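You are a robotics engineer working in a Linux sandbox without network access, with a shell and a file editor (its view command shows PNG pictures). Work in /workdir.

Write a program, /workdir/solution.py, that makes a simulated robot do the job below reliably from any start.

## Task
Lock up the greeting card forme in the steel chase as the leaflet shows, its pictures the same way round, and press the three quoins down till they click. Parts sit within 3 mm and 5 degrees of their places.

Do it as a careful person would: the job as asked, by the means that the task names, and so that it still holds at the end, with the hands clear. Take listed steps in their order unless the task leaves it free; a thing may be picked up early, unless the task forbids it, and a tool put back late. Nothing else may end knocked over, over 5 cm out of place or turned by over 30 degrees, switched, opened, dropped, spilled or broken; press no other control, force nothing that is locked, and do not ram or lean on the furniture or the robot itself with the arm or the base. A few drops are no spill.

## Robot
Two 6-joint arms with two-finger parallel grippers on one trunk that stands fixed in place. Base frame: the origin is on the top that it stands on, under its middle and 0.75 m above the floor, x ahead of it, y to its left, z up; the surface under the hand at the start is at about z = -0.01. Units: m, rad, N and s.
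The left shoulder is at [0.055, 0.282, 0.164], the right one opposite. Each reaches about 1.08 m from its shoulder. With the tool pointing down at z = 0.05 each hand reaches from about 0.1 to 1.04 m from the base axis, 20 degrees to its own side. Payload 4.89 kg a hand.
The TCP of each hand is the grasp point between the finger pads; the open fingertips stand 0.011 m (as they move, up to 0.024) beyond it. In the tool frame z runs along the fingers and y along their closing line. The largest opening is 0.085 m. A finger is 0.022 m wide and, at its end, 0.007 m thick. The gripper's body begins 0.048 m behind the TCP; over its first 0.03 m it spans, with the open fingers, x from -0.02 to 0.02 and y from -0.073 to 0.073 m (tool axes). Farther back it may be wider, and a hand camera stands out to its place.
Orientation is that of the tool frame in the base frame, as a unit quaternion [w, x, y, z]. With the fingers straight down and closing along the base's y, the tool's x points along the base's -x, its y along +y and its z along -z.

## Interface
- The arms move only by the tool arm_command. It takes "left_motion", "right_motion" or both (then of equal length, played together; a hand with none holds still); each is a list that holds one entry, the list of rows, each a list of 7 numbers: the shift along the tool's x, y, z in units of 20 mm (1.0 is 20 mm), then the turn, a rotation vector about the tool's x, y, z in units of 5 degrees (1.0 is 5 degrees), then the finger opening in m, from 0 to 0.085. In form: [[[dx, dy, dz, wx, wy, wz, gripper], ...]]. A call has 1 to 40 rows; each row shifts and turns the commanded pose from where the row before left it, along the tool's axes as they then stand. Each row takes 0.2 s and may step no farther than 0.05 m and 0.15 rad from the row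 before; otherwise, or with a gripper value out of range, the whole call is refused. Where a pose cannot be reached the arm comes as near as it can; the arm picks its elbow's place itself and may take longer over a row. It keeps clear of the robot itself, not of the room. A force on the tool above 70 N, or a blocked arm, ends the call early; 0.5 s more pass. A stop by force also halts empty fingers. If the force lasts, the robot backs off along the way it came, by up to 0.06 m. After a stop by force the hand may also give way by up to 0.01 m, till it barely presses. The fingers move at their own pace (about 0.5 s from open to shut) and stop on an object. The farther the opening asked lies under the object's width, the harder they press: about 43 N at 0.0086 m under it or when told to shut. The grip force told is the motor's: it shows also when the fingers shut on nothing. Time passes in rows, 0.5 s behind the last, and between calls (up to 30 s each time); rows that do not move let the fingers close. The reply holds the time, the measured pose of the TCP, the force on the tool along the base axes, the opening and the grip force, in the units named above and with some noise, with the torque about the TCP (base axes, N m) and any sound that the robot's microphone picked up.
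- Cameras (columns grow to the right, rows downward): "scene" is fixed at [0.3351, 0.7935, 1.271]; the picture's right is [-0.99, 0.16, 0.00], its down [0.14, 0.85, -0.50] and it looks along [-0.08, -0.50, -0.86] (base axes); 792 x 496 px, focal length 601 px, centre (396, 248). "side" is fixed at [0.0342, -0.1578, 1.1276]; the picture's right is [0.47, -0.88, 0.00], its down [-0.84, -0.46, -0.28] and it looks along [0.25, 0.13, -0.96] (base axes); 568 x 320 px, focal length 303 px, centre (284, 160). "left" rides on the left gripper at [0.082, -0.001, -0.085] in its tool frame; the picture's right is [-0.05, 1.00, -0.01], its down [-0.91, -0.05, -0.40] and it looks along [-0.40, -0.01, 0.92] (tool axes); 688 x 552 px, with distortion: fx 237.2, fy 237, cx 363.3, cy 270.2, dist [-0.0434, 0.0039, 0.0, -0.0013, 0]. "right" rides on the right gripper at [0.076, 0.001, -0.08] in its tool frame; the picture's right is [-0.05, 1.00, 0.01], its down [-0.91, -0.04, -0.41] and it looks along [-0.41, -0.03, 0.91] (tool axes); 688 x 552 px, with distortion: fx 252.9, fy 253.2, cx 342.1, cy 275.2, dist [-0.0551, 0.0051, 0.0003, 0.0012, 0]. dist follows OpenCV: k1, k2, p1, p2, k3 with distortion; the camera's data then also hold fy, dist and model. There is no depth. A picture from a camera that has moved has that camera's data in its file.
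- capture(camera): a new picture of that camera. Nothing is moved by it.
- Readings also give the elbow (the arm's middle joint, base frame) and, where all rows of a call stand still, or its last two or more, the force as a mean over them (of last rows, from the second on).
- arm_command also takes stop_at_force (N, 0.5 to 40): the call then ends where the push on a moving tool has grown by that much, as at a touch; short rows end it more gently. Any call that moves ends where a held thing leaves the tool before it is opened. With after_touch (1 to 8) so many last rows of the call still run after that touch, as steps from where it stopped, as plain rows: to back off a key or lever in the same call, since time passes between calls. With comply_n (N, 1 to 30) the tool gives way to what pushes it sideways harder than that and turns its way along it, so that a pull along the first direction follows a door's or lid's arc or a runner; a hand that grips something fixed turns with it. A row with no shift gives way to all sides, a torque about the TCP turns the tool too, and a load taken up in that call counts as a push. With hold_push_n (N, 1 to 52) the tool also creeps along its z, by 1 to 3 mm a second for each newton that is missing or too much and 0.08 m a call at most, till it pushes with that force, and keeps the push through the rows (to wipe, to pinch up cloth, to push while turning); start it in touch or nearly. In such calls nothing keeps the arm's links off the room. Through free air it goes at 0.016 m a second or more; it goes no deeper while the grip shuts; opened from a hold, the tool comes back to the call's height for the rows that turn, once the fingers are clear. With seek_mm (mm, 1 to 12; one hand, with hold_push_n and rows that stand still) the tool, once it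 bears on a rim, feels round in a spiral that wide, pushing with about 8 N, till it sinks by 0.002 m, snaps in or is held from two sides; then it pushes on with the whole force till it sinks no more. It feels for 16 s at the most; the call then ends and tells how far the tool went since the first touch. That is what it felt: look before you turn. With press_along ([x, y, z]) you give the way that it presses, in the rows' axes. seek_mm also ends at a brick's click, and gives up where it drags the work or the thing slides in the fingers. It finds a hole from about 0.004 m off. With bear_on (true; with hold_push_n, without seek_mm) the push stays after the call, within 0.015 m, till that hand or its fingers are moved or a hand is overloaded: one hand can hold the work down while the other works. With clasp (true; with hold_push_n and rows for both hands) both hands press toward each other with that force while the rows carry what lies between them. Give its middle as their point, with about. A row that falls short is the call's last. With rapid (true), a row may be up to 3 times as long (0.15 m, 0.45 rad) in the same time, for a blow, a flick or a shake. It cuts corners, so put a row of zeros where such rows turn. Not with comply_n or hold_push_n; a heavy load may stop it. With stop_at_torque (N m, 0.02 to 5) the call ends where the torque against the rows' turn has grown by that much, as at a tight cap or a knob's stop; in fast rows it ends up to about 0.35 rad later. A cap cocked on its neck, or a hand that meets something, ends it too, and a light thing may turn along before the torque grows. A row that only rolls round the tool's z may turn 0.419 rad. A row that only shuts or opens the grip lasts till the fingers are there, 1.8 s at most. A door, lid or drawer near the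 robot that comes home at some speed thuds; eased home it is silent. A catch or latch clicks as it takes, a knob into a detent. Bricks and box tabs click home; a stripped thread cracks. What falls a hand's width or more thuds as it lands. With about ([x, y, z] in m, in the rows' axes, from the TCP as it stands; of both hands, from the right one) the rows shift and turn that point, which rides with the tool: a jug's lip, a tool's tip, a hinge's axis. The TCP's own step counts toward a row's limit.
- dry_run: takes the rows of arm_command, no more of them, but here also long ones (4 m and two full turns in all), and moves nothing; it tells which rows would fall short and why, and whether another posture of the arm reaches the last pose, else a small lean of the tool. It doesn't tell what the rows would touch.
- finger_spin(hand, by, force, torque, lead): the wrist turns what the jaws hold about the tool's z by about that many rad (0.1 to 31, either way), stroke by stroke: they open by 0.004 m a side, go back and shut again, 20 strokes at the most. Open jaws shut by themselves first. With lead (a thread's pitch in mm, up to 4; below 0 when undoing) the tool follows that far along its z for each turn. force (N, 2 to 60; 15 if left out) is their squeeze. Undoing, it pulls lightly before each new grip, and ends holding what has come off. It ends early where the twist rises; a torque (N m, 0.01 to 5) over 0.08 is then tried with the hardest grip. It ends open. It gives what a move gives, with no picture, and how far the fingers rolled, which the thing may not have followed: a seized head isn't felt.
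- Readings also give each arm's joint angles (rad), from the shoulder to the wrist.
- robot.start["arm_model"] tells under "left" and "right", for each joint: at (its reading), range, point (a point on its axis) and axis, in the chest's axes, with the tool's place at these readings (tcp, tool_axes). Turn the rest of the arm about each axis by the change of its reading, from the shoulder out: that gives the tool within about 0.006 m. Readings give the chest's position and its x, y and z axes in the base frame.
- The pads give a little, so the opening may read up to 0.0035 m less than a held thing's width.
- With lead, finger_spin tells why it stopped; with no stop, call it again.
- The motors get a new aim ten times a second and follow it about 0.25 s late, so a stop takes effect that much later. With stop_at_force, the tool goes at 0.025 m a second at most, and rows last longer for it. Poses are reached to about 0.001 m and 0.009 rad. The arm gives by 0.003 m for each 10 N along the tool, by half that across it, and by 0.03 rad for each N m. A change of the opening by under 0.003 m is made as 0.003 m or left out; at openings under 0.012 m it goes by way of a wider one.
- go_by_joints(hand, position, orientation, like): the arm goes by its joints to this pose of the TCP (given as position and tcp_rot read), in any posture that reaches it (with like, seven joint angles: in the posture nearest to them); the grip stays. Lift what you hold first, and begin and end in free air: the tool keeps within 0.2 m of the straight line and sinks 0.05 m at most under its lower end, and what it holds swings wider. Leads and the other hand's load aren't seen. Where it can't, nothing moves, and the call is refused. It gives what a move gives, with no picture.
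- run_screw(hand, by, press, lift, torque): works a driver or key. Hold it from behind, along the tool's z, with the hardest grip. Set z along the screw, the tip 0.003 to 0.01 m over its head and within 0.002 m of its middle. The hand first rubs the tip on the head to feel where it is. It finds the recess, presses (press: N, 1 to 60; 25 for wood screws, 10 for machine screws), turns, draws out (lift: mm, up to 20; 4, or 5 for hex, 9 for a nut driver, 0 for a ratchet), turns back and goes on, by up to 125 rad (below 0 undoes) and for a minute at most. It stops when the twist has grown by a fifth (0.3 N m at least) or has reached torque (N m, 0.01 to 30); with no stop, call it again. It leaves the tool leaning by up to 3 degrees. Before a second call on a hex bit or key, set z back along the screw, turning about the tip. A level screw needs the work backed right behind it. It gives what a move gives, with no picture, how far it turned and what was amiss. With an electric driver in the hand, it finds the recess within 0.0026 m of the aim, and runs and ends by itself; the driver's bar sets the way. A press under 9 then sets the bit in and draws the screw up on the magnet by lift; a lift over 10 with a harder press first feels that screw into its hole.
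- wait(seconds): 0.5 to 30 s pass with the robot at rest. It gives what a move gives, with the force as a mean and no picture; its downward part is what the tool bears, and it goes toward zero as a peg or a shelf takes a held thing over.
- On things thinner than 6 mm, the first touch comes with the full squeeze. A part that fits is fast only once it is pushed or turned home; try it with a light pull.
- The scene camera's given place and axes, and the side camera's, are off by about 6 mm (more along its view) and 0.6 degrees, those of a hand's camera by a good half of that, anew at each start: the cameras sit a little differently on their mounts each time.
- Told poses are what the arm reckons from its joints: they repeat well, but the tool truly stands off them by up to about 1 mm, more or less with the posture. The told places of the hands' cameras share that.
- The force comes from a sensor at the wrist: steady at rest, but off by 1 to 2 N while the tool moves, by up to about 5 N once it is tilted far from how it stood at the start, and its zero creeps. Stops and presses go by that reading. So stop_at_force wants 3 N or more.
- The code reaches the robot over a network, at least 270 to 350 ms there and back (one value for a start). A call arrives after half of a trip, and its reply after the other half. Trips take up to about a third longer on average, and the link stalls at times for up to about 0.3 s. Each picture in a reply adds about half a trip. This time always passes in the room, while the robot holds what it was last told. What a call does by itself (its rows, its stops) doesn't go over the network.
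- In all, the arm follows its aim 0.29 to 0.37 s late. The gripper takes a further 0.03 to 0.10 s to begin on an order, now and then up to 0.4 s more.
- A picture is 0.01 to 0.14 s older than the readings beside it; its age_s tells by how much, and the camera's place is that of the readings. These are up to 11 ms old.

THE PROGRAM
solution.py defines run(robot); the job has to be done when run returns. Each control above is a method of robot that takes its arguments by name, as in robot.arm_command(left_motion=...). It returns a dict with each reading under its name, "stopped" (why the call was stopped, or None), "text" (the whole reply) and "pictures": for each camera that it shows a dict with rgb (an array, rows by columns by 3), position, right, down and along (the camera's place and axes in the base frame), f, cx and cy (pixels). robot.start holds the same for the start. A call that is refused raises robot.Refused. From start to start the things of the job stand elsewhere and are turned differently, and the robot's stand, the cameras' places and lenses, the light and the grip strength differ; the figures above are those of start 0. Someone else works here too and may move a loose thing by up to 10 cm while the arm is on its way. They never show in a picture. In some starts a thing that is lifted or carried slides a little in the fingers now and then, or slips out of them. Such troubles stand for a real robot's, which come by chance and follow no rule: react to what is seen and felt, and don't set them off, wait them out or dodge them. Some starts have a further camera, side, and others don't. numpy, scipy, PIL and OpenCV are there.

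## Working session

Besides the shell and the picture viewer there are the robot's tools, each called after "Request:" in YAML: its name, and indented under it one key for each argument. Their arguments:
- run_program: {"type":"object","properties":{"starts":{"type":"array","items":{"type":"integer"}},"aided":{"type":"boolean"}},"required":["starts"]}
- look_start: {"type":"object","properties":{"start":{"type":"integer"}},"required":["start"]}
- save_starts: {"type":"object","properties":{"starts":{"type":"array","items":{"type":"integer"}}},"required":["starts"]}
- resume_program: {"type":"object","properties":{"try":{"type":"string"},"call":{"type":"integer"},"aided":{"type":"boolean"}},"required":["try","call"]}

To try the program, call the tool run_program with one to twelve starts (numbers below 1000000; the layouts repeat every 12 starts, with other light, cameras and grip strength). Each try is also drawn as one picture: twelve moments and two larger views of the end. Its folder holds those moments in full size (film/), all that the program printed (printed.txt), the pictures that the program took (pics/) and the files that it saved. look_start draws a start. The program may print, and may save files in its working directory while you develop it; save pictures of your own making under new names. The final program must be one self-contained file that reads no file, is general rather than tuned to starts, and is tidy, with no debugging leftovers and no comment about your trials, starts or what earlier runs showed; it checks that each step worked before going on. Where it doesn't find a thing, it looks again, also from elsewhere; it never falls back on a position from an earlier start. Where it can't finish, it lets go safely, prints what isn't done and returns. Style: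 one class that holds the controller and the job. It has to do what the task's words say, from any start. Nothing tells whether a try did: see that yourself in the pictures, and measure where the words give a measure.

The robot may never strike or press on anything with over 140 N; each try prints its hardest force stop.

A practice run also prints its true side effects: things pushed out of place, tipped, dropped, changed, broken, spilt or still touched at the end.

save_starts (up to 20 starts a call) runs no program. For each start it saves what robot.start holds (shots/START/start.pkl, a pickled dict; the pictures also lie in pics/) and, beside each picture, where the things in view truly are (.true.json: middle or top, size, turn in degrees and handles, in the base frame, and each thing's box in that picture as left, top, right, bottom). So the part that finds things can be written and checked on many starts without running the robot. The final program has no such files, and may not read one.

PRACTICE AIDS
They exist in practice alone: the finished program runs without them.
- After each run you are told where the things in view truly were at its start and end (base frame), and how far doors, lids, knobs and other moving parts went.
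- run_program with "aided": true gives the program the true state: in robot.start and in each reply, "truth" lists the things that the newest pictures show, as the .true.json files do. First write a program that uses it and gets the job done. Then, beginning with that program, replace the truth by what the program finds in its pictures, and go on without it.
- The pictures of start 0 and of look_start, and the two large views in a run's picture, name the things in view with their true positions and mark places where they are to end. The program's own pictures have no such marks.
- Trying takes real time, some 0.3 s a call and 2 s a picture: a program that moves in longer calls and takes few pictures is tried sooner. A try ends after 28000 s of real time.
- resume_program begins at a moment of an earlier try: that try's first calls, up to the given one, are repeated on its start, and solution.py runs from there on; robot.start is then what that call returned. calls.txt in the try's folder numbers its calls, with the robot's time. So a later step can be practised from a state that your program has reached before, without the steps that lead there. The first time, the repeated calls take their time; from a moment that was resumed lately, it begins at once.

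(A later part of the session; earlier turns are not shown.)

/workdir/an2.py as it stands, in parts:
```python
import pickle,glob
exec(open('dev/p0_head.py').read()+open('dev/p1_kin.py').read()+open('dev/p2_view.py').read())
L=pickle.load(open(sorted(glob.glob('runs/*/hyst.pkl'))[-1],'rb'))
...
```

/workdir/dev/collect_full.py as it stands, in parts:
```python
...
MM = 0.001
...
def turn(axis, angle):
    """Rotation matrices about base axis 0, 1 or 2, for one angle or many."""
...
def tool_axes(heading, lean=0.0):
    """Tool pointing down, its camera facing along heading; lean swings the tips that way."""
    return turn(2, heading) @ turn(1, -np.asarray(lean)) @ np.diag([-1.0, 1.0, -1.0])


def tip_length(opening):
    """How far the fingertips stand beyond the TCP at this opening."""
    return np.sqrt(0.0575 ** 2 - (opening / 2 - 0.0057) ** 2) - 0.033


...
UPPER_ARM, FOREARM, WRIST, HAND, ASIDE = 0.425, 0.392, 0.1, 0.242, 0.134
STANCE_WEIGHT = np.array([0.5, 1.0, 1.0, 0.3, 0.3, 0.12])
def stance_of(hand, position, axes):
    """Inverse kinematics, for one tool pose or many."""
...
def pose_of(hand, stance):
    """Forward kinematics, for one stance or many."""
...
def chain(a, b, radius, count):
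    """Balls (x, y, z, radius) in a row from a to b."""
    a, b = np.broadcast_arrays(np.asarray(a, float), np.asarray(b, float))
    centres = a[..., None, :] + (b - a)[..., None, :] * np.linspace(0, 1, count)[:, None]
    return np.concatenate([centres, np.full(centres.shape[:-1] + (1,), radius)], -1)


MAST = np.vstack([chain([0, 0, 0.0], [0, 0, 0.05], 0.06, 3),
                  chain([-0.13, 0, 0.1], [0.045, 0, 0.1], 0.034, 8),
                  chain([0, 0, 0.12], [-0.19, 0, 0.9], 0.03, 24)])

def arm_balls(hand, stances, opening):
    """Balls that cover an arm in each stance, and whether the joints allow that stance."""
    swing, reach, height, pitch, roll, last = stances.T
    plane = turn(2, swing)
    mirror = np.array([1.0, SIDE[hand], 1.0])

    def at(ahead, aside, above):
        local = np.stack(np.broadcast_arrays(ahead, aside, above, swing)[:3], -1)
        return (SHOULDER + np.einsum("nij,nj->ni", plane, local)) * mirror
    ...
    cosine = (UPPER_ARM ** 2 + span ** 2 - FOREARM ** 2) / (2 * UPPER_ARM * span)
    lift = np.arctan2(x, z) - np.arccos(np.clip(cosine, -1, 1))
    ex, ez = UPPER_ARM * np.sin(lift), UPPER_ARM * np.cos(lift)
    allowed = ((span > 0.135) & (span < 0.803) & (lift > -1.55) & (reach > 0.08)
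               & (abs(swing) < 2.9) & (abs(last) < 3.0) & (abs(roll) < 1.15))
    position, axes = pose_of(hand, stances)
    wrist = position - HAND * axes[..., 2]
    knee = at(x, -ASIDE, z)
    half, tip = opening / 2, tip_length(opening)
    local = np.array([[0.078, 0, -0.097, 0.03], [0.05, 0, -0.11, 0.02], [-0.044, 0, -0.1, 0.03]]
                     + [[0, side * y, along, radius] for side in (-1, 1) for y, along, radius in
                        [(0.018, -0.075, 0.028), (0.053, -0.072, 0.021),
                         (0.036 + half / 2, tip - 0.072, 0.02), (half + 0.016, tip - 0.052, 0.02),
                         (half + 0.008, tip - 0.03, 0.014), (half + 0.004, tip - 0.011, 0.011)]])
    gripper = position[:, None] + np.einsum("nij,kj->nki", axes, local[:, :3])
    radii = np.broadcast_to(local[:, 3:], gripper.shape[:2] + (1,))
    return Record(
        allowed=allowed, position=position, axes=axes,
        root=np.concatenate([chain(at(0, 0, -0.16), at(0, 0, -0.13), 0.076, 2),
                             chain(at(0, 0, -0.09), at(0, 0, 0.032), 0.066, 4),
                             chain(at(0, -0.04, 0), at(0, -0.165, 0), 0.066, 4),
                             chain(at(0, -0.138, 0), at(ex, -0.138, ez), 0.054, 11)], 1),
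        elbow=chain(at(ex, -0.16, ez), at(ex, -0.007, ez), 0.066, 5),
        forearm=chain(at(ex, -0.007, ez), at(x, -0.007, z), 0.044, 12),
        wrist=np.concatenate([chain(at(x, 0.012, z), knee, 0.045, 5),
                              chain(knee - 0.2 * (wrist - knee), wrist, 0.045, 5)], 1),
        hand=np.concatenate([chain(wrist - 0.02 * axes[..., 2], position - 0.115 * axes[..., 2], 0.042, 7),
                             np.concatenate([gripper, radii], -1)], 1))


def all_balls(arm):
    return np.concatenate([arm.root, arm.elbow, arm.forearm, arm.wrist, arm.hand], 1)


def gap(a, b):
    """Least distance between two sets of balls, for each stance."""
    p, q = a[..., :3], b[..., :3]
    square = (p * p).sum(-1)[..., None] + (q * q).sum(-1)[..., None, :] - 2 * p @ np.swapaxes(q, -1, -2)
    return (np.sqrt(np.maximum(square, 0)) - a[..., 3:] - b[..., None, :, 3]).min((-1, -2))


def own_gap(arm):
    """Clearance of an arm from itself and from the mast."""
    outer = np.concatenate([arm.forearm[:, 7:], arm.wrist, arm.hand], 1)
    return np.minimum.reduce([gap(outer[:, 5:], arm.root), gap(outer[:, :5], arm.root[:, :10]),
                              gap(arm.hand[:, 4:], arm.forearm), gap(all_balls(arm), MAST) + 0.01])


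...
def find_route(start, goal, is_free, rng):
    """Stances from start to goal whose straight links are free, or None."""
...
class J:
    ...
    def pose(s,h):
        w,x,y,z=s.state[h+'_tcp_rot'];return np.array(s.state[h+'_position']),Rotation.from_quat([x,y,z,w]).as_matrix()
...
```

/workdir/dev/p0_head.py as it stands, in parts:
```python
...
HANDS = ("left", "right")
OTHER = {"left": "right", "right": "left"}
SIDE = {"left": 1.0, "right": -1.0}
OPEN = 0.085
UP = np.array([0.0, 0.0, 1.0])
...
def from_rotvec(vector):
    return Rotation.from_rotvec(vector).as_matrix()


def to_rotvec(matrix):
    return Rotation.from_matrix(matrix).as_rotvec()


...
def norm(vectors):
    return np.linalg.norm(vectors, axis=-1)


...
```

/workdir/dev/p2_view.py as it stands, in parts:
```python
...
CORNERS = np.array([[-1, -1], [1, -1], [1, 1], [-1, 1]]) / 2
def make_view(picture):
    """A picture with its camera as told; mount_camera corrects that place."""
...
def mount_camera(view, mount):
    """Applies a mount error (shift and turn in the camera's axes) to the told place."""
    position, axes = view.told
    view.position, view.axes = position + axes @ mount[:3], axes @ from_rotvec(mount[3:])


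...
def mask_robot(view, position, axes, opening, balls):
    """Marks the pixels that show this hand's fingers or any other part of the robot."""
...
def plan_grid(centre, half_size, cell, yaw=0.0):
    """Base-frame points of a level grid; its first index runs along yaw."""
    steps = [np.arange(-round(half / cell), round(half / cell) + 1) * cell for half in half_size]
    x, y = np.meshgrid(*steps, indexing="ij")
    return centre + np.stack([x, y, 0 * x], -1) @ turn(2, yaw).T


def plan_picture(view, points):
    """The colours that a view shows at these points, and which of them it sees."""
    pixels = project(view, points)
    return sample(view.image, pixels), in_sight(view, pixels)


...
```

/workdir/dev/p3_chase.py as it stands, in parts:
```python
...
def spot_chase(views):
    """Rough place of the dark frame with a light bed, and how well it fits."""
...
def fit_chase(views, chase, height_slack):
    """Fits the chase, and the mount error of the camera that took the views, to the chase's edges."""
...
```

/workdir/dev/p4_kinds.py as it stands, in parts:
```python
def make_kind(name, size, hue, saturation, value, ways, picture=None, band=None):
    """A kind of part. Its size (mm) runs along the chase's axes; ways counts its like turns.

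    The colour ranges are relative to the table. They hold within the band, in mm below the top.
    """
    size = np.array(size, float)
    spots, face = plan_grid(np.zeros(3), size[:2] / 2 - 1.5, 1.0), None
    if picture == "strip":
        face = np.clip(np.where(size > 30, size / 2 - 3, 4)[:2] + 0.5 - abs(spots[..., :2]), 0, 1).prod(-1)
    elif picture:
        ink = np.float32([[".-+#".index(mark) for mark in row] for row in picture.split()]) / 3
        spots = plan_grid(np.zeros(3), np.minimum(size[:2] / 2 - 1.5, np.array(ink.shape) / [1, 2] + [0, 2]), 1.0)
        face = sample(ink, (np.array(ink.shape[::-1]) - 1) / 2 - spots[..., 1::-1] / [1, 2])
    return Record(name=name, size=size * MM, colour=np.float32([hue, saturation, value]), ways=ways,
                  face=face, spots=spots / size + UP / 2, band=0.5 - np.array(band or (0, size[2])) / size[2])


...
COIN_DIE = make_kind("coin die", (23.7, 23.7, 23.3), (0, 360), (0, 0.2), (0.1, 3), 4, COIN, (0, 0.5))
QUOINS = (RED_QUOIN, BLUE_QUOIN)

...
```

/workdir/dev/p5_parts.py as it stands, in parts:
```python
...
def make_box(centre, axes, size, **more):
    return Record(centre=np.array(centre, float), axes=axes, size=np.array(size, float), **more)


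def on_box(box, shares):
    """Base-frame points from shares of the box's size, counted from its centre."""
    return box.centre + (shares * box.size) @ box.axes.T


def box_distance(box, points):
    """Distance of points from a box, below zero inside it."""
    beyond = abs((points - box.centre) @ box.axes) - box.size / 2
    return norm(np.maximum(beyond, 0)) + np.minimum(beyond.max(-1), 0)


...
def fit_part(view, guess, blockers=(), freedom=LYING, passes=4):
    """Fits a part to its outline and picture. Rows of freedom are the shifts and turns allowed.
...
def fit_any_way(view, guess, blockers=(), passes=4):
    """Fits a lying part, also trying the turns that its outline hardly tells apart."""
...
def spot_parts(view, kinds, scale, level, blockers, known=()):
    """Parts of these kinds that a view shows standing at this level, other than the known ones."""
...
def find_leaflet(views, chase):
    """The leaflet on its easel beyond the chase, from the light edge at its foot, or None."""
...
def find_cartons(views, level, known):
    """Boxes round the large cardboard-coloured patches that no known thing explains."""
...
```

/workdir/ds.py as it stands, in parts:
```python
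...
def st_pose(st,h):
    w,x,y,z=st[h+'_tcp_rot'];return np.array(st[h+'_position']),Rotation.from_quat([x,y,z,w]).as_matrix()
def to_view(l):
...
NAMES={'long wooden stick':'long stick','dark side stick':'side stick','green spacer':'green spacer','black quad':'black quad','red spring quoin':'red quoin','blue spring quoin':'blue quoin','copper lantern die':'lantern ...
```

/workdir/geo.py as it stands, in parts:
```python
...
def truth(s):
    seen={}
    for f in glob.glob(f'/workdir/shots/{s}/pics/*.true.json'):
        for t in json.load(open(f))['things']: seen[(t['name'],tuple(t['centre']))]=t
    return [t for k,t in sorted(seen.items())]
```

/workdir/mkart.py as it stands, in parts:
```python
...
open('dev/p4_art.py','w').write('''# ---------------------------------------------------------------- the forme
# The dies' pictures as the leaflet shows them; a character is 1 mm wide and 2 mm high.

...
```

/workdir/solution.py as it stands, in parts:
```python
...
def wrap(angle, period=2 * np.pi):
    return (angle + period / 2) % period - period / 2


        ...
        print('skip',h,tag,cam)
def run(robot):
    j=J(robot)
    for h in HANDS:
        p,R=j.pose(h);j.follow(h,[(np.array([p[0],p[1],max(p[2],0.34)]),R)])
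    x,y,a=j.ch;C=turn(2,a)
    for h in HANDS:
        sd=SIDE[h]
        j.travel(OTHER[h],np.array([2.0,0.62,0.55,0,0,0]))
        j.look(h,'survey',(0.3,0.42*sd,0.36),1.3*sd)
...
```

View /workdir/pics/a.png

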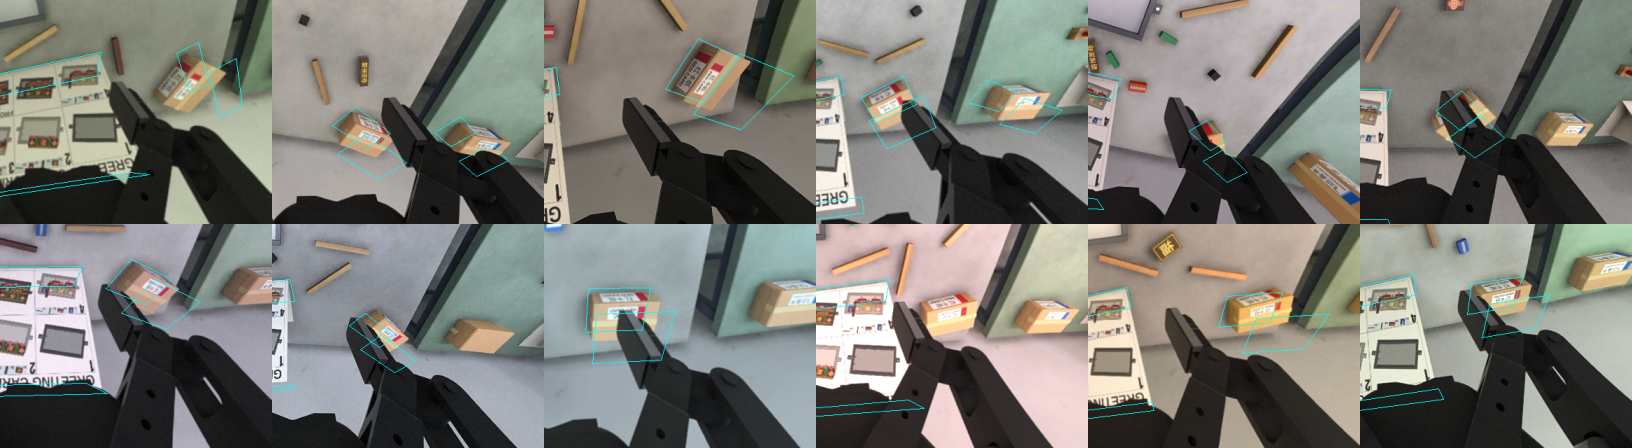

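```bash
cd /workdir; python - <<'E'
p='dev/p1_kin.py';s=open(p).read()
a=s.index("    half, tip = opening / 2, tip_length(opening)\n    local = np.array([[0.078");b=s.index("    return Record(\n        allowed")
s=s[:a]+s[b:]
s=s.replace('''        hand=np.concatenate([chain(wrist - 0.02 * axes[..., 2], position - 0.115 * axes[..., 2], 0.042, 7),
                             np.concatenate([gripper, radii], -1)], 1))''','''        hand=carried(gripper_balls(opening), position, axes))''')
s=s.replace('''def arm_balls(hand''','''def gripper_balls(opening):
    """Balls that cover the gripper, in the tool's frame; the last four cover the fingertips."""
    half, tip = opening / 2, tip_length(opening)
    jaw = [(0.018, -0.075, 0.028), (0.053, -0.072, 0.021), (0.036 + half / 2, tip - 0.072, 0.02),
           (half + 0.016, tip - 0.052, 0.02), (half + 0.008, tip - 0.03, 0.014), (half + 0.004, tip - 0.011, 0.011)]
    return np.vstack([chain([0, 0, -HAND - 0.02], [0, 0, -0.115], 0.042, 7),
                      [[0.078, 0, -0.097, 0.03], [0.05, 0, -0.11, 0.02], [-0.044, 0, -0.1, 0.03]],
                      [[0, side * y, z, radius] for y, z, radius in jaw for side in (-1, 1)]])


def finger_points(opening):
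    """Points on the fingers' surfaces, in the tool's frame."""
    profile = ((0, 7.5), (3, 7.5), (6, 8), (7.5, 13), (11, 15), (15, 17), (20, 17), (28, 18), (36, 20))
    return np.array([[x * MM, side * (opening / 2 + share * thickness * MM), tip_length(opening) - height * MM]
                     for height, thickness in profile for side in (-1, 1) for share in (0, 0.5, 1)
                     for x in ((-11, 11) if share == 0.5 else (-11, -5.5, 0, 5.5, 11))])


def carried(local, position, axes):
    """Points or balls of the tool's frame in the base frame, for one tool pose or many."""
    moved = position[..., None, :] + local[:, :3] @ np.swapaxes(axes, -1, -2)
    return np.concatenate([moved, np.broadcast_to(local[:, 3:], moved.shape[:-1] + (local.shape[1] - 3,))], -1)


def arm_balls(hand''')
open(p,'w').write(s)
E
cat > dev/p6_plan.py <<'E'
# ---------------------------------------------------------------- grips
# A grip is the tool's position and axes in the frame of the part that it holds.

def chase_boxes(chase):
    """The chase's four bars, its two bolted lugs and the pins that guide the quoins."""
    length, width = BED / 2
    rim = RIM_WIDTH / 2
    blocks = [((side * (length + rim), 0), (RIM_WIDTH, BED[1] + 2 * RIM_WIDTH), RIM_HEIGHT) for side in (-1, 1)]
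    blocks += [((0, side * (width + rim)), (BED[0], RIM_WIDTH), RIM_HEIGHT) for side in (-1, 1)]
    blocks += [((0, side * (width + 26 * MM)), (30 * MM, 26 * MM), 5 * MM) for side in (-1, 1)]
    blocks += [((6.5 * MM - length, y * MM), (13 * MM, 3 * MM), 6 * MM) for y in (93, 35, 5, -53)]
    blocks += [((x * MM, 6.5 * MM - width), (3 * MM, 13 * MM), 6 * MM) for x in (38, -10)]
    axes = turn(2, chase.yaw)
    return [make_box(chase.centre + axes @ [*middle, (top - BED_THICKNESS) / 2] * chase.scale, axes,
                     np.array([*size, top + BED_THICKNESS]) * chase.scale) for middle, size, top in blocks]


def least_distance(boxes, points):
    """Least distance of each set of points or balls from the boxes."""
    radii = points[..., 3:].sum(-1)
    least = np.ones(points.shape[:-2])
    for box in boxes:
        least = np.minimum(least, (box_distance(box, points[..., :3]) - radii).min(-1))
    return least


def corners_of(box):
    return on_box(box, np.array(list(itertools.product((-0.5, 0.5), repeat=3))))


def tool_at(part, grip):
    return part.centre + part.axes @ grip.position, part.axes @ grip.axes


def part_at(part, grip, position, axes):
    """The held part when the tool has this pose."""
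    part_axes = axes @ grip.axes.T
    return make_box(position - part_axes @ grip.position, part_axes, part.size, kind=part.kind)


def grips_for(part):
    """The ways to hold an upright part, the surest first."""
    grips, size = [], part.size
    quoin = part.kind.name in QUOINS
    for quarter, lean, offset, tips in itertools.product(
            range(4), (0, -0.25, 0.25, -0.5, -0.75), np.arange(-66, 67, 6) * MM, (6.5 * MM, 8.5 * MM, 10.5 * MM)):
        length, width = size[quarter % 2], size[1 - quarter % 2]
        if width > 0.072 or abs(offset) > max(0, length / 2 - 0.009) or size[2] - tips < 5 * MM:
            continue
        if quoin and (width < length or offset or tips < 8 * MM):
            continue
        axes = tool_axes(quarter * np.pi / 2, lean)
        end = turn(2, quarter * np.pi / 2) @ [offset, 0, tips - size[2] / 2 + 0.006 * abs(np.sin(lean))]
        grips.append(Record(position=end - axes[:, 2] * tip_length(width), axes=axes, width=width,
                            cost=4 * abs(lean) + 50 * abs(offset) + 150 * tips + 0.2 * (width > length)))
    return sorted(grips, key=lambda grip: grip.cost)


E
sed -i 's/^QUOINS = (RED_QUOIN, BLUE_QUOIN)/QUOINS = (RED_QUOIN.name, BLUE_QUOIN.name)/' dev/p4_kinds.py
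grep -n "aim" dev/collect_full.py | head
```

```text
192:        aim = start + (goal - start) * share + rng.normal(size=6) * spread + [0, 0, 0.06, 0, 0, 0]
193:        branch = min(mine, key=lambda b: norm((b[-1] - aim) * STANCE_WEIGHT))
194:        steps = between(branch[-1], aim)
336:        key=tuple([t for t in robot.start['truth'] if t['name']=='blue spring quoin'][0]['centre'][:2]);s.ch=CH[key];s.aim={h:s.pose(h) for h in HANDS}
348:        p0,R0=s.aim[h];rows=[]
360:        s.aim[h]=(np.array([p0[0],p0[1],s.pose(h)[0][2]]) if r['stopped'] else p0,R0)
```

```bash
cd /workdir; cat > dev/p7_job.py <<'E'
# ---------------------------------------------------------------- the job

CAMERA = np.array([0.08, 0.0, -0.083])
LIFT = 0.045 * UP
PARKS = [np.array([swing, 0.5, 0.68, 0, 0, 0]) for swing in (2.0, 2.8, 1.2, 0.4)]


class Compositor:
    """Drives the robot and locks up the forme. One hand works while the other is parked."""

    def __init__(self, robot):
        self.robot = robot
        self.readings = dict(robot.start)
        self.aims = {hand: self.pose(hand) for hand in HANDS}
        self.openings = dict.fromkeys(HANDS, OPEN)
        self.hand = HANDS[0]
        self.rng = np.random.default_rng(0)
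        self.chases = {}
        self.fixtures = [make_box([0.86, 0, 0], np.eye(3), [1.0, 0.9, 0.58])]
        self.loose, self.placed = [], []
        self.held = None

    # ------------------------------------------------------------ what is known

    @property
    def chase(self):
        """The chase as the working hand measures it."""
        return self.chases[self.hand]

    @property
    def level(self):
        """Height of the table."""
        return self.chase.centre[2] - BED_THICKNESS if self.hand in self.chases else 0.0

    def pose(self, hand=None):
        w, x, y, z = self.readings[(hand or self.hand) + "_tcp_rot"]
        return (np.array(self.readings[(hand or self.hand) + "_position"], float),
                Rotation.from_quat([x, y, z, w]).as_matrix())

    def stance(self, hand):
        return stance_of(hand, *self.pose(hand))

    def reading(self, name):
        return np.array(self.readings[f"{self.hand}_{name}"], float)

    def neighbours(self, part):
        """The parts and pieces of the chase near a part."""
        return [box for box in self.loose + self.placed + chase_boxes(self.chase) + self.fixtures
                if box is not part and box_distance(box, part.centre) < 0.2]

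    def slack(self, hand, stances, opening=OPEN, park=None, low=False):
        """Room to spare in each stance. With low, the fingertips and their load are left out."""
        arm = arm_balls(hand, stances, opening)
        other = arm_balls(OTHER[hand], (self.stance(OTHER[hand]) if park is None else park)[None], OPEN)
        balls = all_balls(arm)
        robot = np.minimum(own_gap(arm), gap(balls, all_balls(other))) - 0.025
        balls = balls[:, 10:-4] if low else balls[:, 10:]
        if self.held and not low:
            load = carried(self.held.balls, arm.position, arm.axes)
            robot = np.minimum.reduce([robot, gap(load, arm.root), gap(load, all_balls(other)), gap(load, MAST)])
            balls = np.concatenate([balls, load], 1)
        height = (balls[..., 2] - balls[..., 3]).min(1) - self.level - (0.026 if low else 0.036)
        return np.where(arm.allowed, np.minimum.reduce([robot, height, least_distance(self.fixtures, balls) - 0.01]), -1)

    # ------------------------------------------------------------ moving

    def follow(self, poses, rest=0, **options):
        """Moves the working hand through these poses; returns why it was stopped, or None."""
        position, axes = self.aims[self.hand]
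        opening = float(self.openings[self.hand])
        rows = []
        for next_position, next_axes in poses:
            shift, spin = next_position - position, to_rotvec(axes.T @ next_axes)
            count = max(1, int(np.ceil(max(norm(shift) / 0.049, norm(spin) / 0.147))))
            for row in range(count):
                local = shift @ axes @ from_rotvec(spin * row / count)
                rows.append([*(local / count / 0.02).tolist(), *(np.degrees(spin) / count / 5).tolist(), opening])
            position, axes = next_position, next_axes
        rows += [[0.0] * 6 + [opening]] * rest
        self.aims[self.hand] = position, axes
        for first in range(0, len(rows), 40):
            reply = self.robot.arm_command(**{self.hand + "_motion": [rows[first:first + 40]]}, **options)
            self.readings = dict(reply)
            if reply["stopped"]:
                reached, turned = self.pose()
                self.aims[self.hand] = reached, axes if norm(to_rotvec(axes.T @ turned)) < 0.02 else turned
                return reply["stopped"]
        return None

    def settle(self, position, axes, tolerance=MM):
        """Takes out what is left between the measured pose and this one, in free air."""
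        for _ in range(3):
            reached, turned = self.pose()
            if norm(reached - position) < tolerance and norm(to_rotvec(axes.T @ turned)) < 0.012:
                break
            self.aims[self.hand] = reached, turned
            if self.follow([(position, axes)], rest=1):
                return False
        return norm(self.pose()[0] - position) < 0.004

    def travel(self, goal, tolerance=0.003):
        """Takes the working hand to a stance along a free route; tells whether it got there."""
        hand = self.hand
        opening = self.held.grip.width if self.held else max(self.openings[hand], self.reading("opening"))
        for _ in range(3):
            start = self.stance(hand)
            margin = min(0.0, self.slack(hand, np.array([start, goal]), opening).min() - 0.002)
            route = find_route(start, goal, lambda stances: self.slack(hand, stances, opening) > margin, self.rng)
            if route is None:
                continue
            poses = []
            for a, b in zip(route, route[1:]):
                positions, axes = pose_of(hand, np.linspace(a, b, 21))
                rows = max(norm(np.diff(positions, axis=0)).max() / (0.03 if self.held else 0.047),
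                           norm(to_rotvec(np.swapaxes(axes[1:], 1, 2) @ axes[:-1])).max() / 0.14)
                poses += zip(*pose_of(hand, np.linspace(a, b, int(20 * rows) + 2)[1:]))
                poses.append(poses[-1])
            self.aims[hand] = self.pose()
            if self.follow(poses[:-1]):
                return False
            if norm(self.pose()[0] - poses[-1][0]) < 0.02 and self.settle(*poses[-1], tolerance):
                return True
        return False

    def shift(self, vector):
        position, axes = self.aims[self.hand]
        return self.follow([(position + vector, axes)])

    def feel(self, direction, free, farthest, force=5):
        """Goes along a direction till the hand touches, slowly once the free way is behind it."""
        position, axes = self.aims[self.hand]
        free = max(0.0, free)
        ways = np.r_[np.linspace(0, free, int(free / 0.004) + 2)[1:],
                     np.linspace(free, farthest, int(np.ceil((farthest - free) / MM)) + 1)[1:]]
        return self.follow([(position + way * direction, axes) for way in ways], stop_at_force=force)

    def set_fingers(self, opening):
        self.openings[self.hand] = min(OPEN, opening)
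        self.follow([], rest=2)

    def take_over(self, hand, park=PARKS[0]):
        """Parks the other hand and makes this one the working hand."""
        before = self.chases.get(self.hand)
        self.hand = OTHER[hand]
        if norm(self.stance(self.hand) - park) > 0.05:
            self.travel(park, 0.02)
        self.hand = hand
        for part in self.placed:
            between_hands = turn(2, self.chase.yaw - before.yaw)
            part.centre = self.chase.centre + between_hands @ (part.centre - before.centre)
            part.axes = between_hands @ part.axes

    # ------------------------------------------------------------ looking

    def snap(self):
        """A view from the working hand's camera."""
        hand = self.hand
        view = make_view(self.robot.capture(camera=hand)["pictures"][hand])
        own, other = (arm_balls(side, self.stance(side)[None], OPEN) for side in (hand, OTHER[hand]))
        mask_robot(view, *self.pose(), self.reading("opening"), np.vstack([MAST, own.root[0], all_balls(other)[0]]))
        if hand in self.chases:
            mount_camera(view, self.chase.mount)
        image, seen = plan_picture(view, plan_grid(np.array([0.25, 0, self.level]), (0.24, 0.56), 0.008))
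        view.white = np.median(image[seen] if seen.sum() > 100 else view.image[view.clear > 0], 0) + np.float32(0.002)
        return view

    def look_at(self, point, distance, heading=None, lean=0.0):
        """A view of a point from about this distance, heading and lean, or None if there is no way."""
        options = np.array(list(itertools.product(np.radians(np.arange(-180, 180, 15)),
                                                  (0, -0.25, 0.25, -0.5, 0.5, -0.7, 0.7), (0, 0.04, 0.09))))
        axes = tool_axes((heading or 0.0) + options[:, 0], lean + options[:, 1])
        stances = stance_of(self.hand, point - axes[..., 2] * (distance + options[:, 2:]) - axes @ CAMERA, axes)
        cost = abs(options) @ [0 if heading is None else 1, 2, 6]
        cost += 0.3 * norm((stances - self.stance(self.hand)) * STANCE_WEIGHT)
        free = np.flatnonzero(self.slack(self.hand, stances) > 0.004)
        self.openings[self.hand] = OPEN
        for index in free[np.argsort(cost[free])][:3]:
            if self.travel(stances[index], 0.02):
                return self.snap()
        return None

    def note(self, view):
        """Brings the list of loose parts up to date with a view."""
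        fixed = self.fixtures + self.placed + chase_boxes(self.chase)
        confirmed = []
        for part in self.loose:
            sight = view.position - part.centre
            if norm(sight[:2]) > 1.4 * sight[2]:
                continue
            seen = fit_any_way(view, part, fixed + [other for other in self.loose if other is not part])
            if seen.sight > 0.6 and seen.score > 0.6:
                confirmed.append(seen)
                if norm(sight) / seen.sight ** 2 < max(0.3, part.range):
                    vars(part).update(vars(seen), range=norm(sight), view=view)
            if seen.sight > 0.8:
                part.trust = min(0.6, part.trust + seen.score - 0.6)
        sure = [part for part in confirmed if part.score > 0.8]
        for part in spot_parts(view, KINDS, self.chase.scale, self.level, fixed, sure):
            rivals = [other for other in self.loose
                      if min(box_distance(other, part.centre), box_distance(part, other.centre)) < 0.003]
            if part.score > 0.7 and part.sight > 0.75 and all(part.score > other.score + 0.03 for other in rivals):
                self.forget(*rivals)
                self.loose.append(Record(**vars(part), trust=part.score - 0.6, view=view,
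                                         range=norm(view.position - part.centre)))
        self.forget(*[part for part in self.loose if part.trust < 0])

    def forget(self, *parts):
        self.loose = [part for part in self.loose if not any(part is other for other in parts)]

    def calibrate(self):
        """Measures the chase and the working hand's camera against each other; returns the views."""
        side = SIDE[self.hand]
        for x, y in ((0.28, 0.12), (0.28, -0.1), (0.4, 0.2), (0.2, 0.25)):
            overview = self.look_at(np.array([x, y * side, 0]), 0.42, 0.0)
            rough = overview and spot_chase([overview])
            if not rough or rough.score < 0.12:
                continue
            views = [self.look_at(rough.centre + turn(2, rough.yaw) @ [x, y * side, 0], distance,
                                  rough.yaw + heading * side, lean)
                     for x, y, distance, heading, lean in (
                         (0.0, -0.04, 0.22, 1.2, 0), (-0.04, 0.08, 0.19, 0, 0), (-0.04, -0.08, 0.19, 0, 0),
                         (0.0, 0.08, 0.2, -1.57, 0.35), (0.06, 0.06, 0.2, -1.57, -0.2), (0.04, 0.0, 0.19, -3.0, 0))]
            views = [overview] + [view for view in views if view]
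            chase = fit_chase(views, rough, 0.02)
            self.openings[self.hand] = 0.016
            above = stance_of(self.hand, chase.centre + 0.065 * UP, tool_axes(chase.yaw - 1.57 * side))
            if len(views) < 4 or chase.score < 0.8 or not self.travel(above):
                continue
            drop = self.pose()[0][2] - tip_length(0.016) - chase.centre[2]
            touched = self.feel(-UP, drop - 0.004, drop + 0.004, 4)
            chase.centre[2] = self.pose()[0][2] - tip_length(0.016)
            self.shift(LIFT)
            if touched:
                self.chases[self.hand] = fit_chase(views, chase, 1e-6)
                return views
        raise RuntimeError("the chase was not found")

    def survey(self):
        """Finds the chase, the leaflet and the loose parts with both hands' cameras."""
        for self.hand in HANDS:
            self.shift(UP * max(0.0, 0.36 - self.pose()[0][2]))
        views, room = [], []
        for hand in HANDS:
            side = SIDE[hand]
            self.take_over(hand)
            fresh = self.calibrate()
            leaflet = find_leaflet(fresh[:1], self.chase)
            if leaflet and not room:
                axes = turn(2, self.chase.yaw)
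                self.fixtures = room = [leaflet, make_box(self.chase.centre + 0.98 * axes[:, 0], axes, [1, 4, 4])]
            fresh += [self.look_at(np.array([x, y * side, 0]), distance, heading * side) for x, y, distance, heading in
                      ((0.16, -0.18, 0.33, -2.5), (0.52, 0.38, 0.4, 0.4), (0.28, 0.42, 0.36, 1.3))]
            for view in filter(None, fresh):
                self.note(view)
                views.append(view)
        if not room:
            raise RuntimeError("the leaflet was not found")
        self.fixtures = room + find_cartons(views, self.level, room[:1] + self.loose)

    def search(self, kind, near):
        """Looks round a point, and then all over the table, till a part of this kind shows."""
        points = [(near, 0.22), (near, 0.33)] + [(np.array([x, y, 0.0]), 0.3) for x, y in sorted(
            itertools.product((0.0, 0.17, 0.34, 0.5), (-0.52, -0.3, -0.1, 0.1, 0.3, 0.52)),
            key=lambda spot: norm(spot - near[:2]))]
        for hand in (self.hand, OTHER[self.hand]):
            for point, distance in points:
                if any(part.kind is kind for part in self.loose):
                    return
                self.take_over(hand)
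                view = self.look_at(point, distance, self.rng.uniform(-np.pi, np.pi))
                if view:
                    self.note(view)

    # ------------------------------------------------------------ planning

    def place_of(self, index):
        """The box where a part of the forme belongs."""
        kind, from_left, from_top = FORME[index]
        axes = turn(2, self.chase.yaw)
        local = np.r_[BED / 2 - np.array([from_top, from_left]) * MM, kind.size[2] / 2]
        return make_box(self.chase.centre + axes @ local * self.chase.scale, axes,
                        kind.size * self.chase.scale, kind=kind)

    def reachable(self, hand, positions, axes, opening, park=None):
        """Which tool poses the hand can sink into from above."""
        return ((self.slack(hand, stance_of(hand, positions, axes), opening, park, low=True) > 0)
                & (self.slack(hand, stance_of(hand, positions + LIFT, axes), opening, park, low=True) > 0))

    def plan_landing(self, hand, part, grip, place, park=None):
        """Where to set a gripped part down so that the fingers have room and it can be pushed home."""
        steps = [0.0] if part.kind.name in QUOINS else np.arange(5, 40, 2) * MM
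        backs = np.array([(x, y, 0) for x in steps for y in steps])
        boxes = self.placed + chase_boxes(self.chase) + [other for other in self.loose if other is not part]
        boxes = [box for box in boxes if box_distance(box, place.centre) < 0.15]
        rim = on_box(place, edge_shares(place.size) - 0.4 * UP)
        if len(backs) > 1:
            backs = backs[least_distance(boxes, rim - (backs @ place.axes.T)[:, None]) > 1.5 * MM]
        for way in range(part.kind.ways * (len(backs) > 0)):
            turned = make_box(place.centre, turn(2, 2 * np.pi * way / part.kind.ways) @ place.axes, place.size)
            position, axes = tool_at(turned, grip)
            if not self.reachable(hand, position[None], axes[None], grip.width + 0.005, park)[0]:
                continue
            fingers = carried(finger_points(grip.width + 0.004), position - backs @ place.axes.T, axes)
            room = least_distance(boxes, fingers[:, :len(fingers[0]) * 7 // 9])
            best = np.argmin(backs.sum(1) + 12 * np.maximum(0, 3 * MM - room))
            if room[best] > MM:
                turned.centre = place.centre - place.axes @ backs[best]
                return turned
        return None

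    def plan_pick(self, part, place):
        """The best hand, grip and opening for a loose part, with a stance for the other hand."""
        grips = grips_for(part)
        positions, axes = map(np.array, zip(*(tool_at(part, grip) for grip in grips)))
        widths = np.array([grip.width for grip in grips])
        cost, openings = np.full(len(grips), np.inf), widths.copy()
        for width, spare in itertools.product(set(widths), (0.007, 0.012, 0.02)):
            index = np.flatnonzero(widths == width)
            fingers = carried(finger_points(min(OPEN, width + spare)), positions[index], axes[index])
            index = index[least_distance(self.neighbours(part), fingers) > 1.5 * MM]
            cost[index] = [grips[i].cost + 0.01 / spare for i in index]
            openings[index] = min(OPEN, width + spare)
        for park in PARKS:
            plans = []
            for hand, opening in itertools.product(HANDS, set(openings[cost < np.inf])):
                index = np.flatnonzero((openings == opening) & (cost < np.inf))
                plans += [Record(cost=cost[i] + 0.5 * (hand != self.hand), hand=hand, park=park, grip=grips[i],
                                 opening=opening, position=positions[i], axes=axes[i])
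                          for i in index[self.reachable(hand, positions[index], axes[index], opening, park)]]
            for plan in sorted(plans, key=lambda plan: plan.cost):
                if self.plan_landing(plan.hand, part, plan.grip, place, park):
                    return plan
        return None

E
cat >> dev/p6_plan.py <<'E'
def edge_shares(size):
    """Shares of points all round a box at half its height, a few millimetres apart."""
    corners = np.c_[CORNERS, np.zeros(4)]
    return np.vstack([np.linspace(a, b, int(norm((b - a) * size) / 0.004) + 2)
                      for a, b in zip(corners, np.roll(corners, -1, 0))])


E
cat > off.py <<'E'
from ds import *
import time
exec(open('dev/p6_plan.py').read());exec(compile(open('dev/p7_job.py').read(),'dev/p7_job.py','exec'))
C=pickle.load(open('chases.pkl','rb'));L=pickle.load(open('leaflets.pkl','rb'));CA=pickle.load(open('cartons.pkl','rb'));K={k.name:k for k in KINDS}
def world(s):
    st={}
    for h in HANDS:
        p,R=pose_of(h,PARKS[0]);q=Rotation.from_matrix(R).as_quat();st[h+'_position']=p;st[h+'_tcp_rot']=np.roll(q,1)
    j=Compositor(Record(start=st));j.chases={h:C[s,h] for h in HANDS};c=j.chase;j.fixtures=[L[s]]+CA[s]
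    for t in truth(s):
        k=K[NAMES[t['name']]];j.loose.append(make_box([*t['centre'][:2],j.level+k.size[2]*c.scale/2],turn(2,np.radians(t['yaw']+90)),k.size*c.scale,kind=k))
    return j
def job(s):
    j=world(s);o=f'{s}: ';t0=time.time()
    for i,(k,_,_) in enumerate(FORME):
        p=[p for p in j.loose if p.kind is k][0];pl=j.place_of(i);P=j.plan_pick(p,pl)
        if P is None: o+=f'\n   [{i} {k.name} NONE {p.centre.round(3)} {np.degrees(np.arctan2(p.axes[1,0],p.axes[0,0])):.0f}]'
        else:
            l=j.plan_landing(P.hand,p,P.grip,pl,P.park);b=((pl.centre-l.centre)@pl.axes*1000).round()[:2].astype(int)
            o+=f' {P.hand[0]}{P.cost:.1f}'+(f'p{P.park[0]}' if P.park[0]!=2 else '')+(f'({b[0]},{b[1]})' if s==0 or i in(11,12) else '');j.hand=P.hand
        j.forget(p);j.placed.append(pl)
    return o+f' t={time.time()-t0:.0f}'
if __name__=='__main__':
    from multiprocessing import Pool
    for o in Pool(2).imap(job,range(12)): print(o)
E
export OMP_NUM_THREADS=1 OPENBLAS_NUM_THREADS=1; timeout 550 python off.py
```

```text
0:  l1.5(19,5) r3.0(5,21) r1.5(5,23) r1.8(19,5) r1.5(5,23) r1.5(11,21) l7.7(23,5) l2.5(5,21) l1.5(19,5) l4.5(13,23) l1.5(9,23) l4.5(5,39) l3.9(27,5) r2.5(0,0) r2.0(0,0) r2.0(0,0) t=59
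1:  l2.8 l5.0 l2.7 l2.4 l2.8 l1.5 l4.0 l2.5 l1.5 l1.5 l1.5 l4.2(5,39) l3.6(25,13) r2.5 r2.0 l2.5 t=60
2:  r2.0 l3.9 l1.5 l3.0 l1.5 l1.5 l1.5
   [7 black quad NONE [0.15  0.371 0.003] -167] l1.5 r2.0 r1.5 r4.5(5,37) r3.9(23,5) r3.0 r2.0 r2.0 t=62
3:  r2.0 l2.3 l1.5 l1.5 l1.5 l1.5 l1.5 l1.5 r3.0 r1.5 r1.5 r4.2(5,39) r3.6(25,13)
   [13 red quoin NONE [ 0.154 -0.494  0.003] -68] r2.0 r2.0 t=59
4:  r2.0 r1.5 r1.5 r1.7 r1.5 r1.5 r1.5 r2.1 r1.5 r1.5 l2.0 l4.5(5,39) l3.9(25,5) l2.0 l3.3 l2.0 t=57
5:  r2.6 r1.5 r1.5 r1.5 l2.0 l1.5 l1.5 r5.0 l2.0 l1.5 l2.1 l4.2(5,39) l3.9(19,11) l2.0 r2.5 r2.0 t=54
6:  l1.5 r2.0 l2.0 r2.0 r1.5 r1.5 r1.5 r1.5 r1.5 r1.5 r1.5 r4.2(5,39) r3.9(19,11) r2.0 r2.0 r2.0 t=64
7:  r2.0 r1.5 r1.8 r3.0 r1.8 r2.7 r1.5 l3.0 l1.5 r4.0 r1.5 r4.5(5,39) r3.9(25,5) r2.0 r2.0 l2.5 t=70
8:  r3.8 r1.7 r1.5 r1.5 r1.8 r1.5 r1.5 r4.5 r1.5 r3.5 r3.5 r4.2(5,39) r3.9(25,13) r3.0 r2.0 r2.0 t=54
9:  l1.5 r4.2 r1.5 l2.0 l1.5 l1.7 l1.5 r4.9 r1.5 r2.5 r1.5 r4.5(5,37) r3.9(25,5) r2.0 r2.0
   [15 blue quoin NONE [ 0.201 -0.432  0.001] -71] t=33
10:  r2.0 r1.5 l4.0 l1.5 l3.6 l1.5 l1.5 l1.5 r3.0 r1.5 r1.5 r4.5(5,39) r3.9(27,5) r2.0 r3.0 r2.0 t=57
11:  l2.4 r2.0 l2.0 l1.5 l1.5 r2.0 r1.5 r1.5 r1.5 r1.8 r1.5 r4.2(5,39) r3.6(25,13) r2.0 r2.0 r2.0 t=62
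```

```bash
cd /workdir; cat > dev/p8_work.py <<'E'
    # ------------------------------------------------------------ handling

    def hold(self, part, grip):
        """Notes that the working hand holds a part by this grip."""
        radius = part.size.min() / 2
        spans = [np.linspace(radius - half, half - radius, int(half / radius + 0.9)) for half in part.size / 2]
        centres = (np.array(list(itertools.product(*spans))) - grip.position) @ grip.axes
        self.held = Record(part=part, grip=grip, balls=np.c_[centres, np.full(len(centres), radius)])

    def look_closely(self, part, plan):
        """Measures a loose part from just above it; tells whether it is still there."""
        above = stance_of(self.hand, plan.position + 0.065 * UP, plan.axes)
        self.openings[self.hand] = OPEN
        for attempt in range(3):
            if attempt == 0 and self.slack(self.hand, above[None])[0] > 0 and self.travel(above):
                view = self.snap()
            else:
                view = self.look_at(part.centre, 0.17, self.rng.uniform(-np.pi, np.pi) if attempt else None)
            if view:
                self.note(view)
                if not any(part is other for other in self.loose):
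                    return False
                if part.view is view:
                    return True
        self.forget(part)
        return False

    def pick(self, part, plan):
        """Grips a loose part and lifts it; tells whether it is held."""
        self.openings[self.hand] = plan.opening
        if not self.travel(stance_of(self.hand, plan.position + LIFT, plan.axes), MM):
            return False
        if not self.feel(-UP, LIFT[2] - MM, LIFT[2], 6):
            self.set_fingers(0.0)
            if -4.5 * MM < self.reading("opening") - plan.grip.width < 1.5 * MM:
                self.forget(part)
                self.hold(part, plan.grip)
            else:
                self.set_fingers(plan.opening)
        self.follow([(plan.position + LIFT, plan.axes)])
        return self.holding()

    def holding(self):
        if self.held and self.reading("opening") < self.held.grip.width - 6 * MM:
            self.held = None
        return self.held is not None

    def fetch(self, place):
        """Picks up a part for this place; tells whether it is held."""
        self.search(place.kind, self.pose()[0] * [1, 1, 0])
        parts = sorted((part for part in self.loose if part.kind is place.kind), key=lambda part: -part.trust)
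        if not parts:
            raise RuntimeError(f"no {place.kind.name} was found")
        for part in parts:
            plan = self.plan_pick(part, place)
            if plan:
                self.take_over(plan.hand, plan.park)
                fresh = self.look_closely(part, plan) and self.plan_pick(part, place)
                return bool(fresh) and fresh.hand == plan.hand and fresh.park is plan.park and self.pick(part, fresh)
        raise RuntimeError(f"the {place.kind.name} cannot be gripped")

    def check_grip(self):
        """Measures how the held part sits between the fingers."""
        position, axes = self.pose()
        guess = part_at(self.held.part, self.held.grip, position, axes)
        pivot = position + axes[:, 2] * (tip_length(self.held.grip.width) - 0.005)
        freedom = np.array([np.r_[0.02 * axes[:, 0], 0, 0, 0], np.r_[0.002 * axes[:, 2], 0, 0, 0],
                            0.1 * np.r_[np.cross(axes[:, 1], guess.centre - pivot), axes[:, 1]]])
        seen = fit_part(self.snap(), guess, freedom=freedom)
        if seen.score > 0.5:
            self.hold(self.held.part, Record(position=(position - seen.centre) @ seen.axes, axes=seen.axes.T @ axes,
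                                             width=self.held.grip.width))
        return seen, guess

    def set_down(self, place):
        """Sets the held part down at or beside its place; returns where it lies, or None."""
        for checked in (False, True):
            landing = self.plan_landing(self.hand, self.held.part, self.held.grip, place)
            position, axes = tool_at(landing, self.held.grip)
            self.travel(stance_of(self.hand, position + LIFT, axes), MM)
            if not self.holding():
                return None
            if not checked:
                self.check_grip()
        self.feel(-UP, LIFT[2] - 0.003, LIFT[2] + 0.004)
        part = part_at(self.held.part, self.held.grip, *self.pose())
        self.set_fingers(self.held.grip.width + 0.004)
        self.held = None
        self.shift(LIFT)
        return landing, part

    def push(self, part, place, axis):
        """Pushes a part toward the top (axis 0) or left wall (axis 1) with one fingertip till it bears."""
        ahead, across = place.axes[:, axis], place.axes[:, 1 - axis]
        skew = abs(wrap(yaw_of(part) - yaw_of(place), np.pi / 2))
        way = max(0.0, (place.centre - part.centre) @ ahead)
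        lead = 2.5 * MM + 0.012 * skew
        boxes = self.neighbours(part)
        options = []
        for side, aside, height in itertools.product((-1, 1), np.arange(-8, 9, 2) * MM, (7 * MM, 10 * MM, 12 * MM)):
            axes = from_rotvec(0.28 * np.cross(ahead, UP)) @ tool_axes(np.arctan2(ahead[1], ahead[0]) + side * np.pi / 2)
            tip = part.centre - ahead * (place.size[axis] / 2 + lead) + across * aside + UP * (height - part.size[2] / 2)
            position = tip - axes @ [0, -np.sign(axes[:, 1] @ ahead) * OPEN / 2, tip_length(OPEN)]
            room = least_distance(boxes, carried(finger_points(OPEN), np.linspace(position, position + way * ahead, 4), axes))
            options.append((abs(aside) + height + 10 * max(0, 2 * MM - room.min()), position, axes))
        for hand in (self.hand, OTHER[self.hand]):
            last = self.stance(hand)[5]
            for _, position, axes in sorted(options, key=lambda o: o[0] + 0.3 * MM * abs(stance_of(hand, *o[1:])[5] - last))[:6]:
                if not self.reachable(hand, position[None], axes[None], OPEN, None if hand == self.hand else PARKS[0])[0]:
                    continue
                if hand != self.hand:
                    self.take_over(hand)
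                self.openings[hand] = OPEN
                if not self.travel(stance_of(hand, position + 0.03 * UP, axes), MM):
                    return False
                bears = not self.feel(-UP, 0.029, 0.03, 4) and self.feel(ahead, lead + way - 0.002, lead + way + 0.007, 8)
                moved = (self.pose()[0] - position) @ ahead - lead
                part.centre = part.centre + ahead * max(0.0, moved)
                back = self.aims[hand][0] - 2.5 * MM * ahead * (moved > -MM)
                self.follow([(back, axes), (back, axes), (back + LIFT, axes)])
                return bool(bears)
        return False

    def measure(self, part):
        """Looks down on a part in the chase and fits it anew."""
        view = self.look_at(part.centre, 0.16)
        return fit_any_way(view, part, self.neighbours(part), passes=3)

    def seat(self, part, place):
        """Pushes a part that lies in the chase home; tells whether it is seen at its place."""
        for attempt in range(4):
            vars(part).update(vars(self.measure(part)))
            short = (place.centre - part.centre) @ place.axes
            skew = wrap(yaw_of(part) - yaw_of(place), 2 * np.pi / part.kind.ways)
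            if attempt and short[:2].max() < 1.2 * MM and abs(skew) < 0.04:
                return True
            for axis in np.argsort(-short[:2]):
                self.push(part, place, axis)
        return False

    def press(self, part):
        self.openings[self.hand] = 0.0
        axes = tool_axes(self.chase.yaw - 1.57 * SIDE[self.hand] * (part.kind is RED_QUOIN))
        self.travel(stance_of(self.hand, on_box(part, UP / 2) + UP * (tip_length(0) + 0.025), axes), MM)
        self.feel(-UP, 0.015, 0.03, 4)
        self.follow([], rest=20, hold_push_n=52)
        self.shift(LIFT)

    def work(self):
        self.survey()
        for index, (kind, _, _) in enumerate(FORME):
            for attempt in range(5):
                if not self.fetch(self.place_of(index)):
                    continue
                result = self.set_down(self.place_of(index))
                if not result:
                    continue
                part = Record(**vars(result[0]), kind=kind)
                if kind.name not in QUOINS:
                    self.seat(part, self.place_of(index))
                self.placed.append(part)
                break
            else:
                raise RuntimeError(f"the {kind.name} was not placed")
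        for part in self.placed[-3:]:
            self.press(part)


def run(robot):
    Compositor(robot).work()
E
cat >> dev/p6_plan.py <<'E'
def yaw_of(box):
    return np.arctan2(box.axes[1, 0], box.axes[0, 0])


E
cat > dev/debug.py <<'E'


# ---- development only
import pickle, time, traceback
LOG = []; VIEWS = []
def log(*a): LOG.append(' '.join(str(x) for x in a))
def mm(v): return np.round(np.asarray(v, float) * 1000, 1).tolist()
def traced(name, after):
    old = getattr(Compositor, name)
    def new(self, *a, **k):
        t = time.process_time(); r = old(self, *a, **k)
        try: text = after(self, r, *a, **k)
        except Exception as e: text = 'logerr %r' % e
        if text: log('%4d %s %s' % (self.robot.n, self.hand[0], name), text, '(%.0fs)' % (time.process_time() - t) if time.process_time() - t > 3 else '')
        return r
    setattr(Compositor, name, new)
def loc(s, p): return mm((p - s.chase.centre) @ turn(2, s.chase.yaw)) if s.hand in s.chases else mm(p)
class Spy:
    def __init__(s, robot): s.r = robot; s.start = robot.start; s.Refused = robot.Refused; s.n = 0; s.keys = None
    def __getattr__(s, name):
        def call(**k):
            s.n += 1; r = getattr(s.r, name)(**k)
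            if name == 'arm_command':
                s.keys = s.keys or set(r)
                extra = {q: r[q] for q in set(r) - s.keys if 'mean' not in q}
                if extra or (r['stopped'] and 'stop_at_force' not in k) or 'hold_push_n' in k or 'ound' in r['text']:
                    log('%4d' % s.n, 'REPLY', r['stopped'], extra, [l for l in r['text'].split('\n') if not l.startswith(('left_', 'right_', 'chest'))])
            return r
        return call
def keep(s, v):
    VIEWS.append(dict(n=s.robot.n, hand=s.hand, image=cv2.imencode('.jpg', np.uint8(v.image * 255 + .5), [1, 96, 7, 0x111111])[1], clear=cv2.imencode('.png', v.clear)[1],
                      **{k: getattr(v, k) for k in ('lens', 'dist', 'told', 'position', 'axes', 'white')}, pose=s.pose(), opening=s.reading('opening'),
                      held=s.held and (s.held.part.kind.name, s.held.part.size, vars(s.held.grip)), chase=s.chases.get(s.hand),
                      placed=[(p.kind.name, p.centre, p.axes, p.size) for p in s.placed], loose=[(p.kind.name, p.centre, p.axes, p.size) for p in s.loose], fixtures=s.fixtures))
TRACES
def run(robot):
    job = Compositor(Spy(robot)); t = time.process_time()
    try: job.work()
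    except Exception: log(traceback.format_exc()); print(traceback.format_exc()[-500:])
    print('calls', job.robot.n, 'pictures', len(VIEWS), 'cpu', round(time.process_time() - t), 'clock', job.readings.get('clock'))
    open('log.txt', 'w').write('\n'.join(LOG) + '\n'); pickle.dump(VIEWS, open('views.pkl', 'wb'))
E
cat > dev/traces.py <<'E'
traced('snap', keep)
traced('calibrate', lambda s, r: '%s yaw %.2f scale %.4f score %.2f n %d' % (mm(s.chase.centre), np.degrees(s.chase.yaw), s.chase.scale, s.chase.score, len(r)))
traced('survey', lambda s, r: str([(p.kind.name, mm(p.centre[:2]), round(float(p.trust), 2)) for p in s.loose if p.trust < .5]) + ' n=%d fixtures %d' % (len(s.loose), len(s.fixtures)))
traced('travel', lambda s, r, *a: '' if r else 'FAILED %s' % np.round(a[0], 2))
traced('look_at', lambda s, r, *a: '' if r else 'FAILED %s' % mm(a[0]))
traced('look_closely', lambda s, r, p, plan: '%s %s %s score %.2f cost %.1f' % (p.kind.name, r, mm(p.centre), p.score, plan.cost))
traced('pick', lambda s, r, p, plan: '%s open-width %s force %s' % (r, mm(s.reading('opening') - plan.grip.width), s.reading('grip_force')))
traced('check_grip', lambda s, r: 'score %.2f sight %.2f shift %s turn %.1f' % (r[0].score, r[0].sight, mm((r[0].centre - r[1].centre) @ s.pose()[1]), np.degrees(to_rotvec(r[0].axes @ r[1].axes.T) @ s.pose()[1][:, 1])))
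traced('set_down', lambda s, r, place: r and 'at %s off %s' % (mm((r[0].centre - place.centre) @ place.axes), mm((r[1].centre - r[0].centre) @ place.axes)) or 'LOST')
traced('push', lambda s, r, p, place, axis: '%d %s %s' % (axis, r, mm((p.centre - place.centre) @ place.axes)))
traced('measure', lambda s, r, p: 'score %.2f sight %.2f moved %s yaw %.1f' % (r.score, r.sight, mm((r.centre - p.centre) @ turn(2, s.chase.yaw)), np.degrees(wrap(yaw_of(r) - s.chase.yaw, 2 * np.pi / p.kind.ways))))
traced('seat', lambda s, r, p, place: '%s %s' % (r, mm((p.centre - place.centre) @ place.axes)))
traced('follow', lambda s, r, poses, rest=0, **k: len(s.placed) > 12 and k and '%s %s %s F %s' % (k, r, loc(s, s.pose()[0]), s.reading('contact_force')))
E
cat > build.py <<'E'
import glob,sys
s=''.join(open(f).read() for f in sorted(glob.glob('/workdir/dev/p[0-9]*.py')))
if len(sys.argv)>1:
    s=s[:s.index('def run(robot):')]+open('/workdir/dev/debug.py').read().replace('TRACES',''.join(open(f'/workdir/dev/{n}.py').read() for n in sys.argv[1:]))
compile(s,'solution.py','exec');open('/workdir/solution.py','w').write(s);print(len(s.split('\n')),'lines')
E
python build.py traces
```

```text
1393 lines
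```

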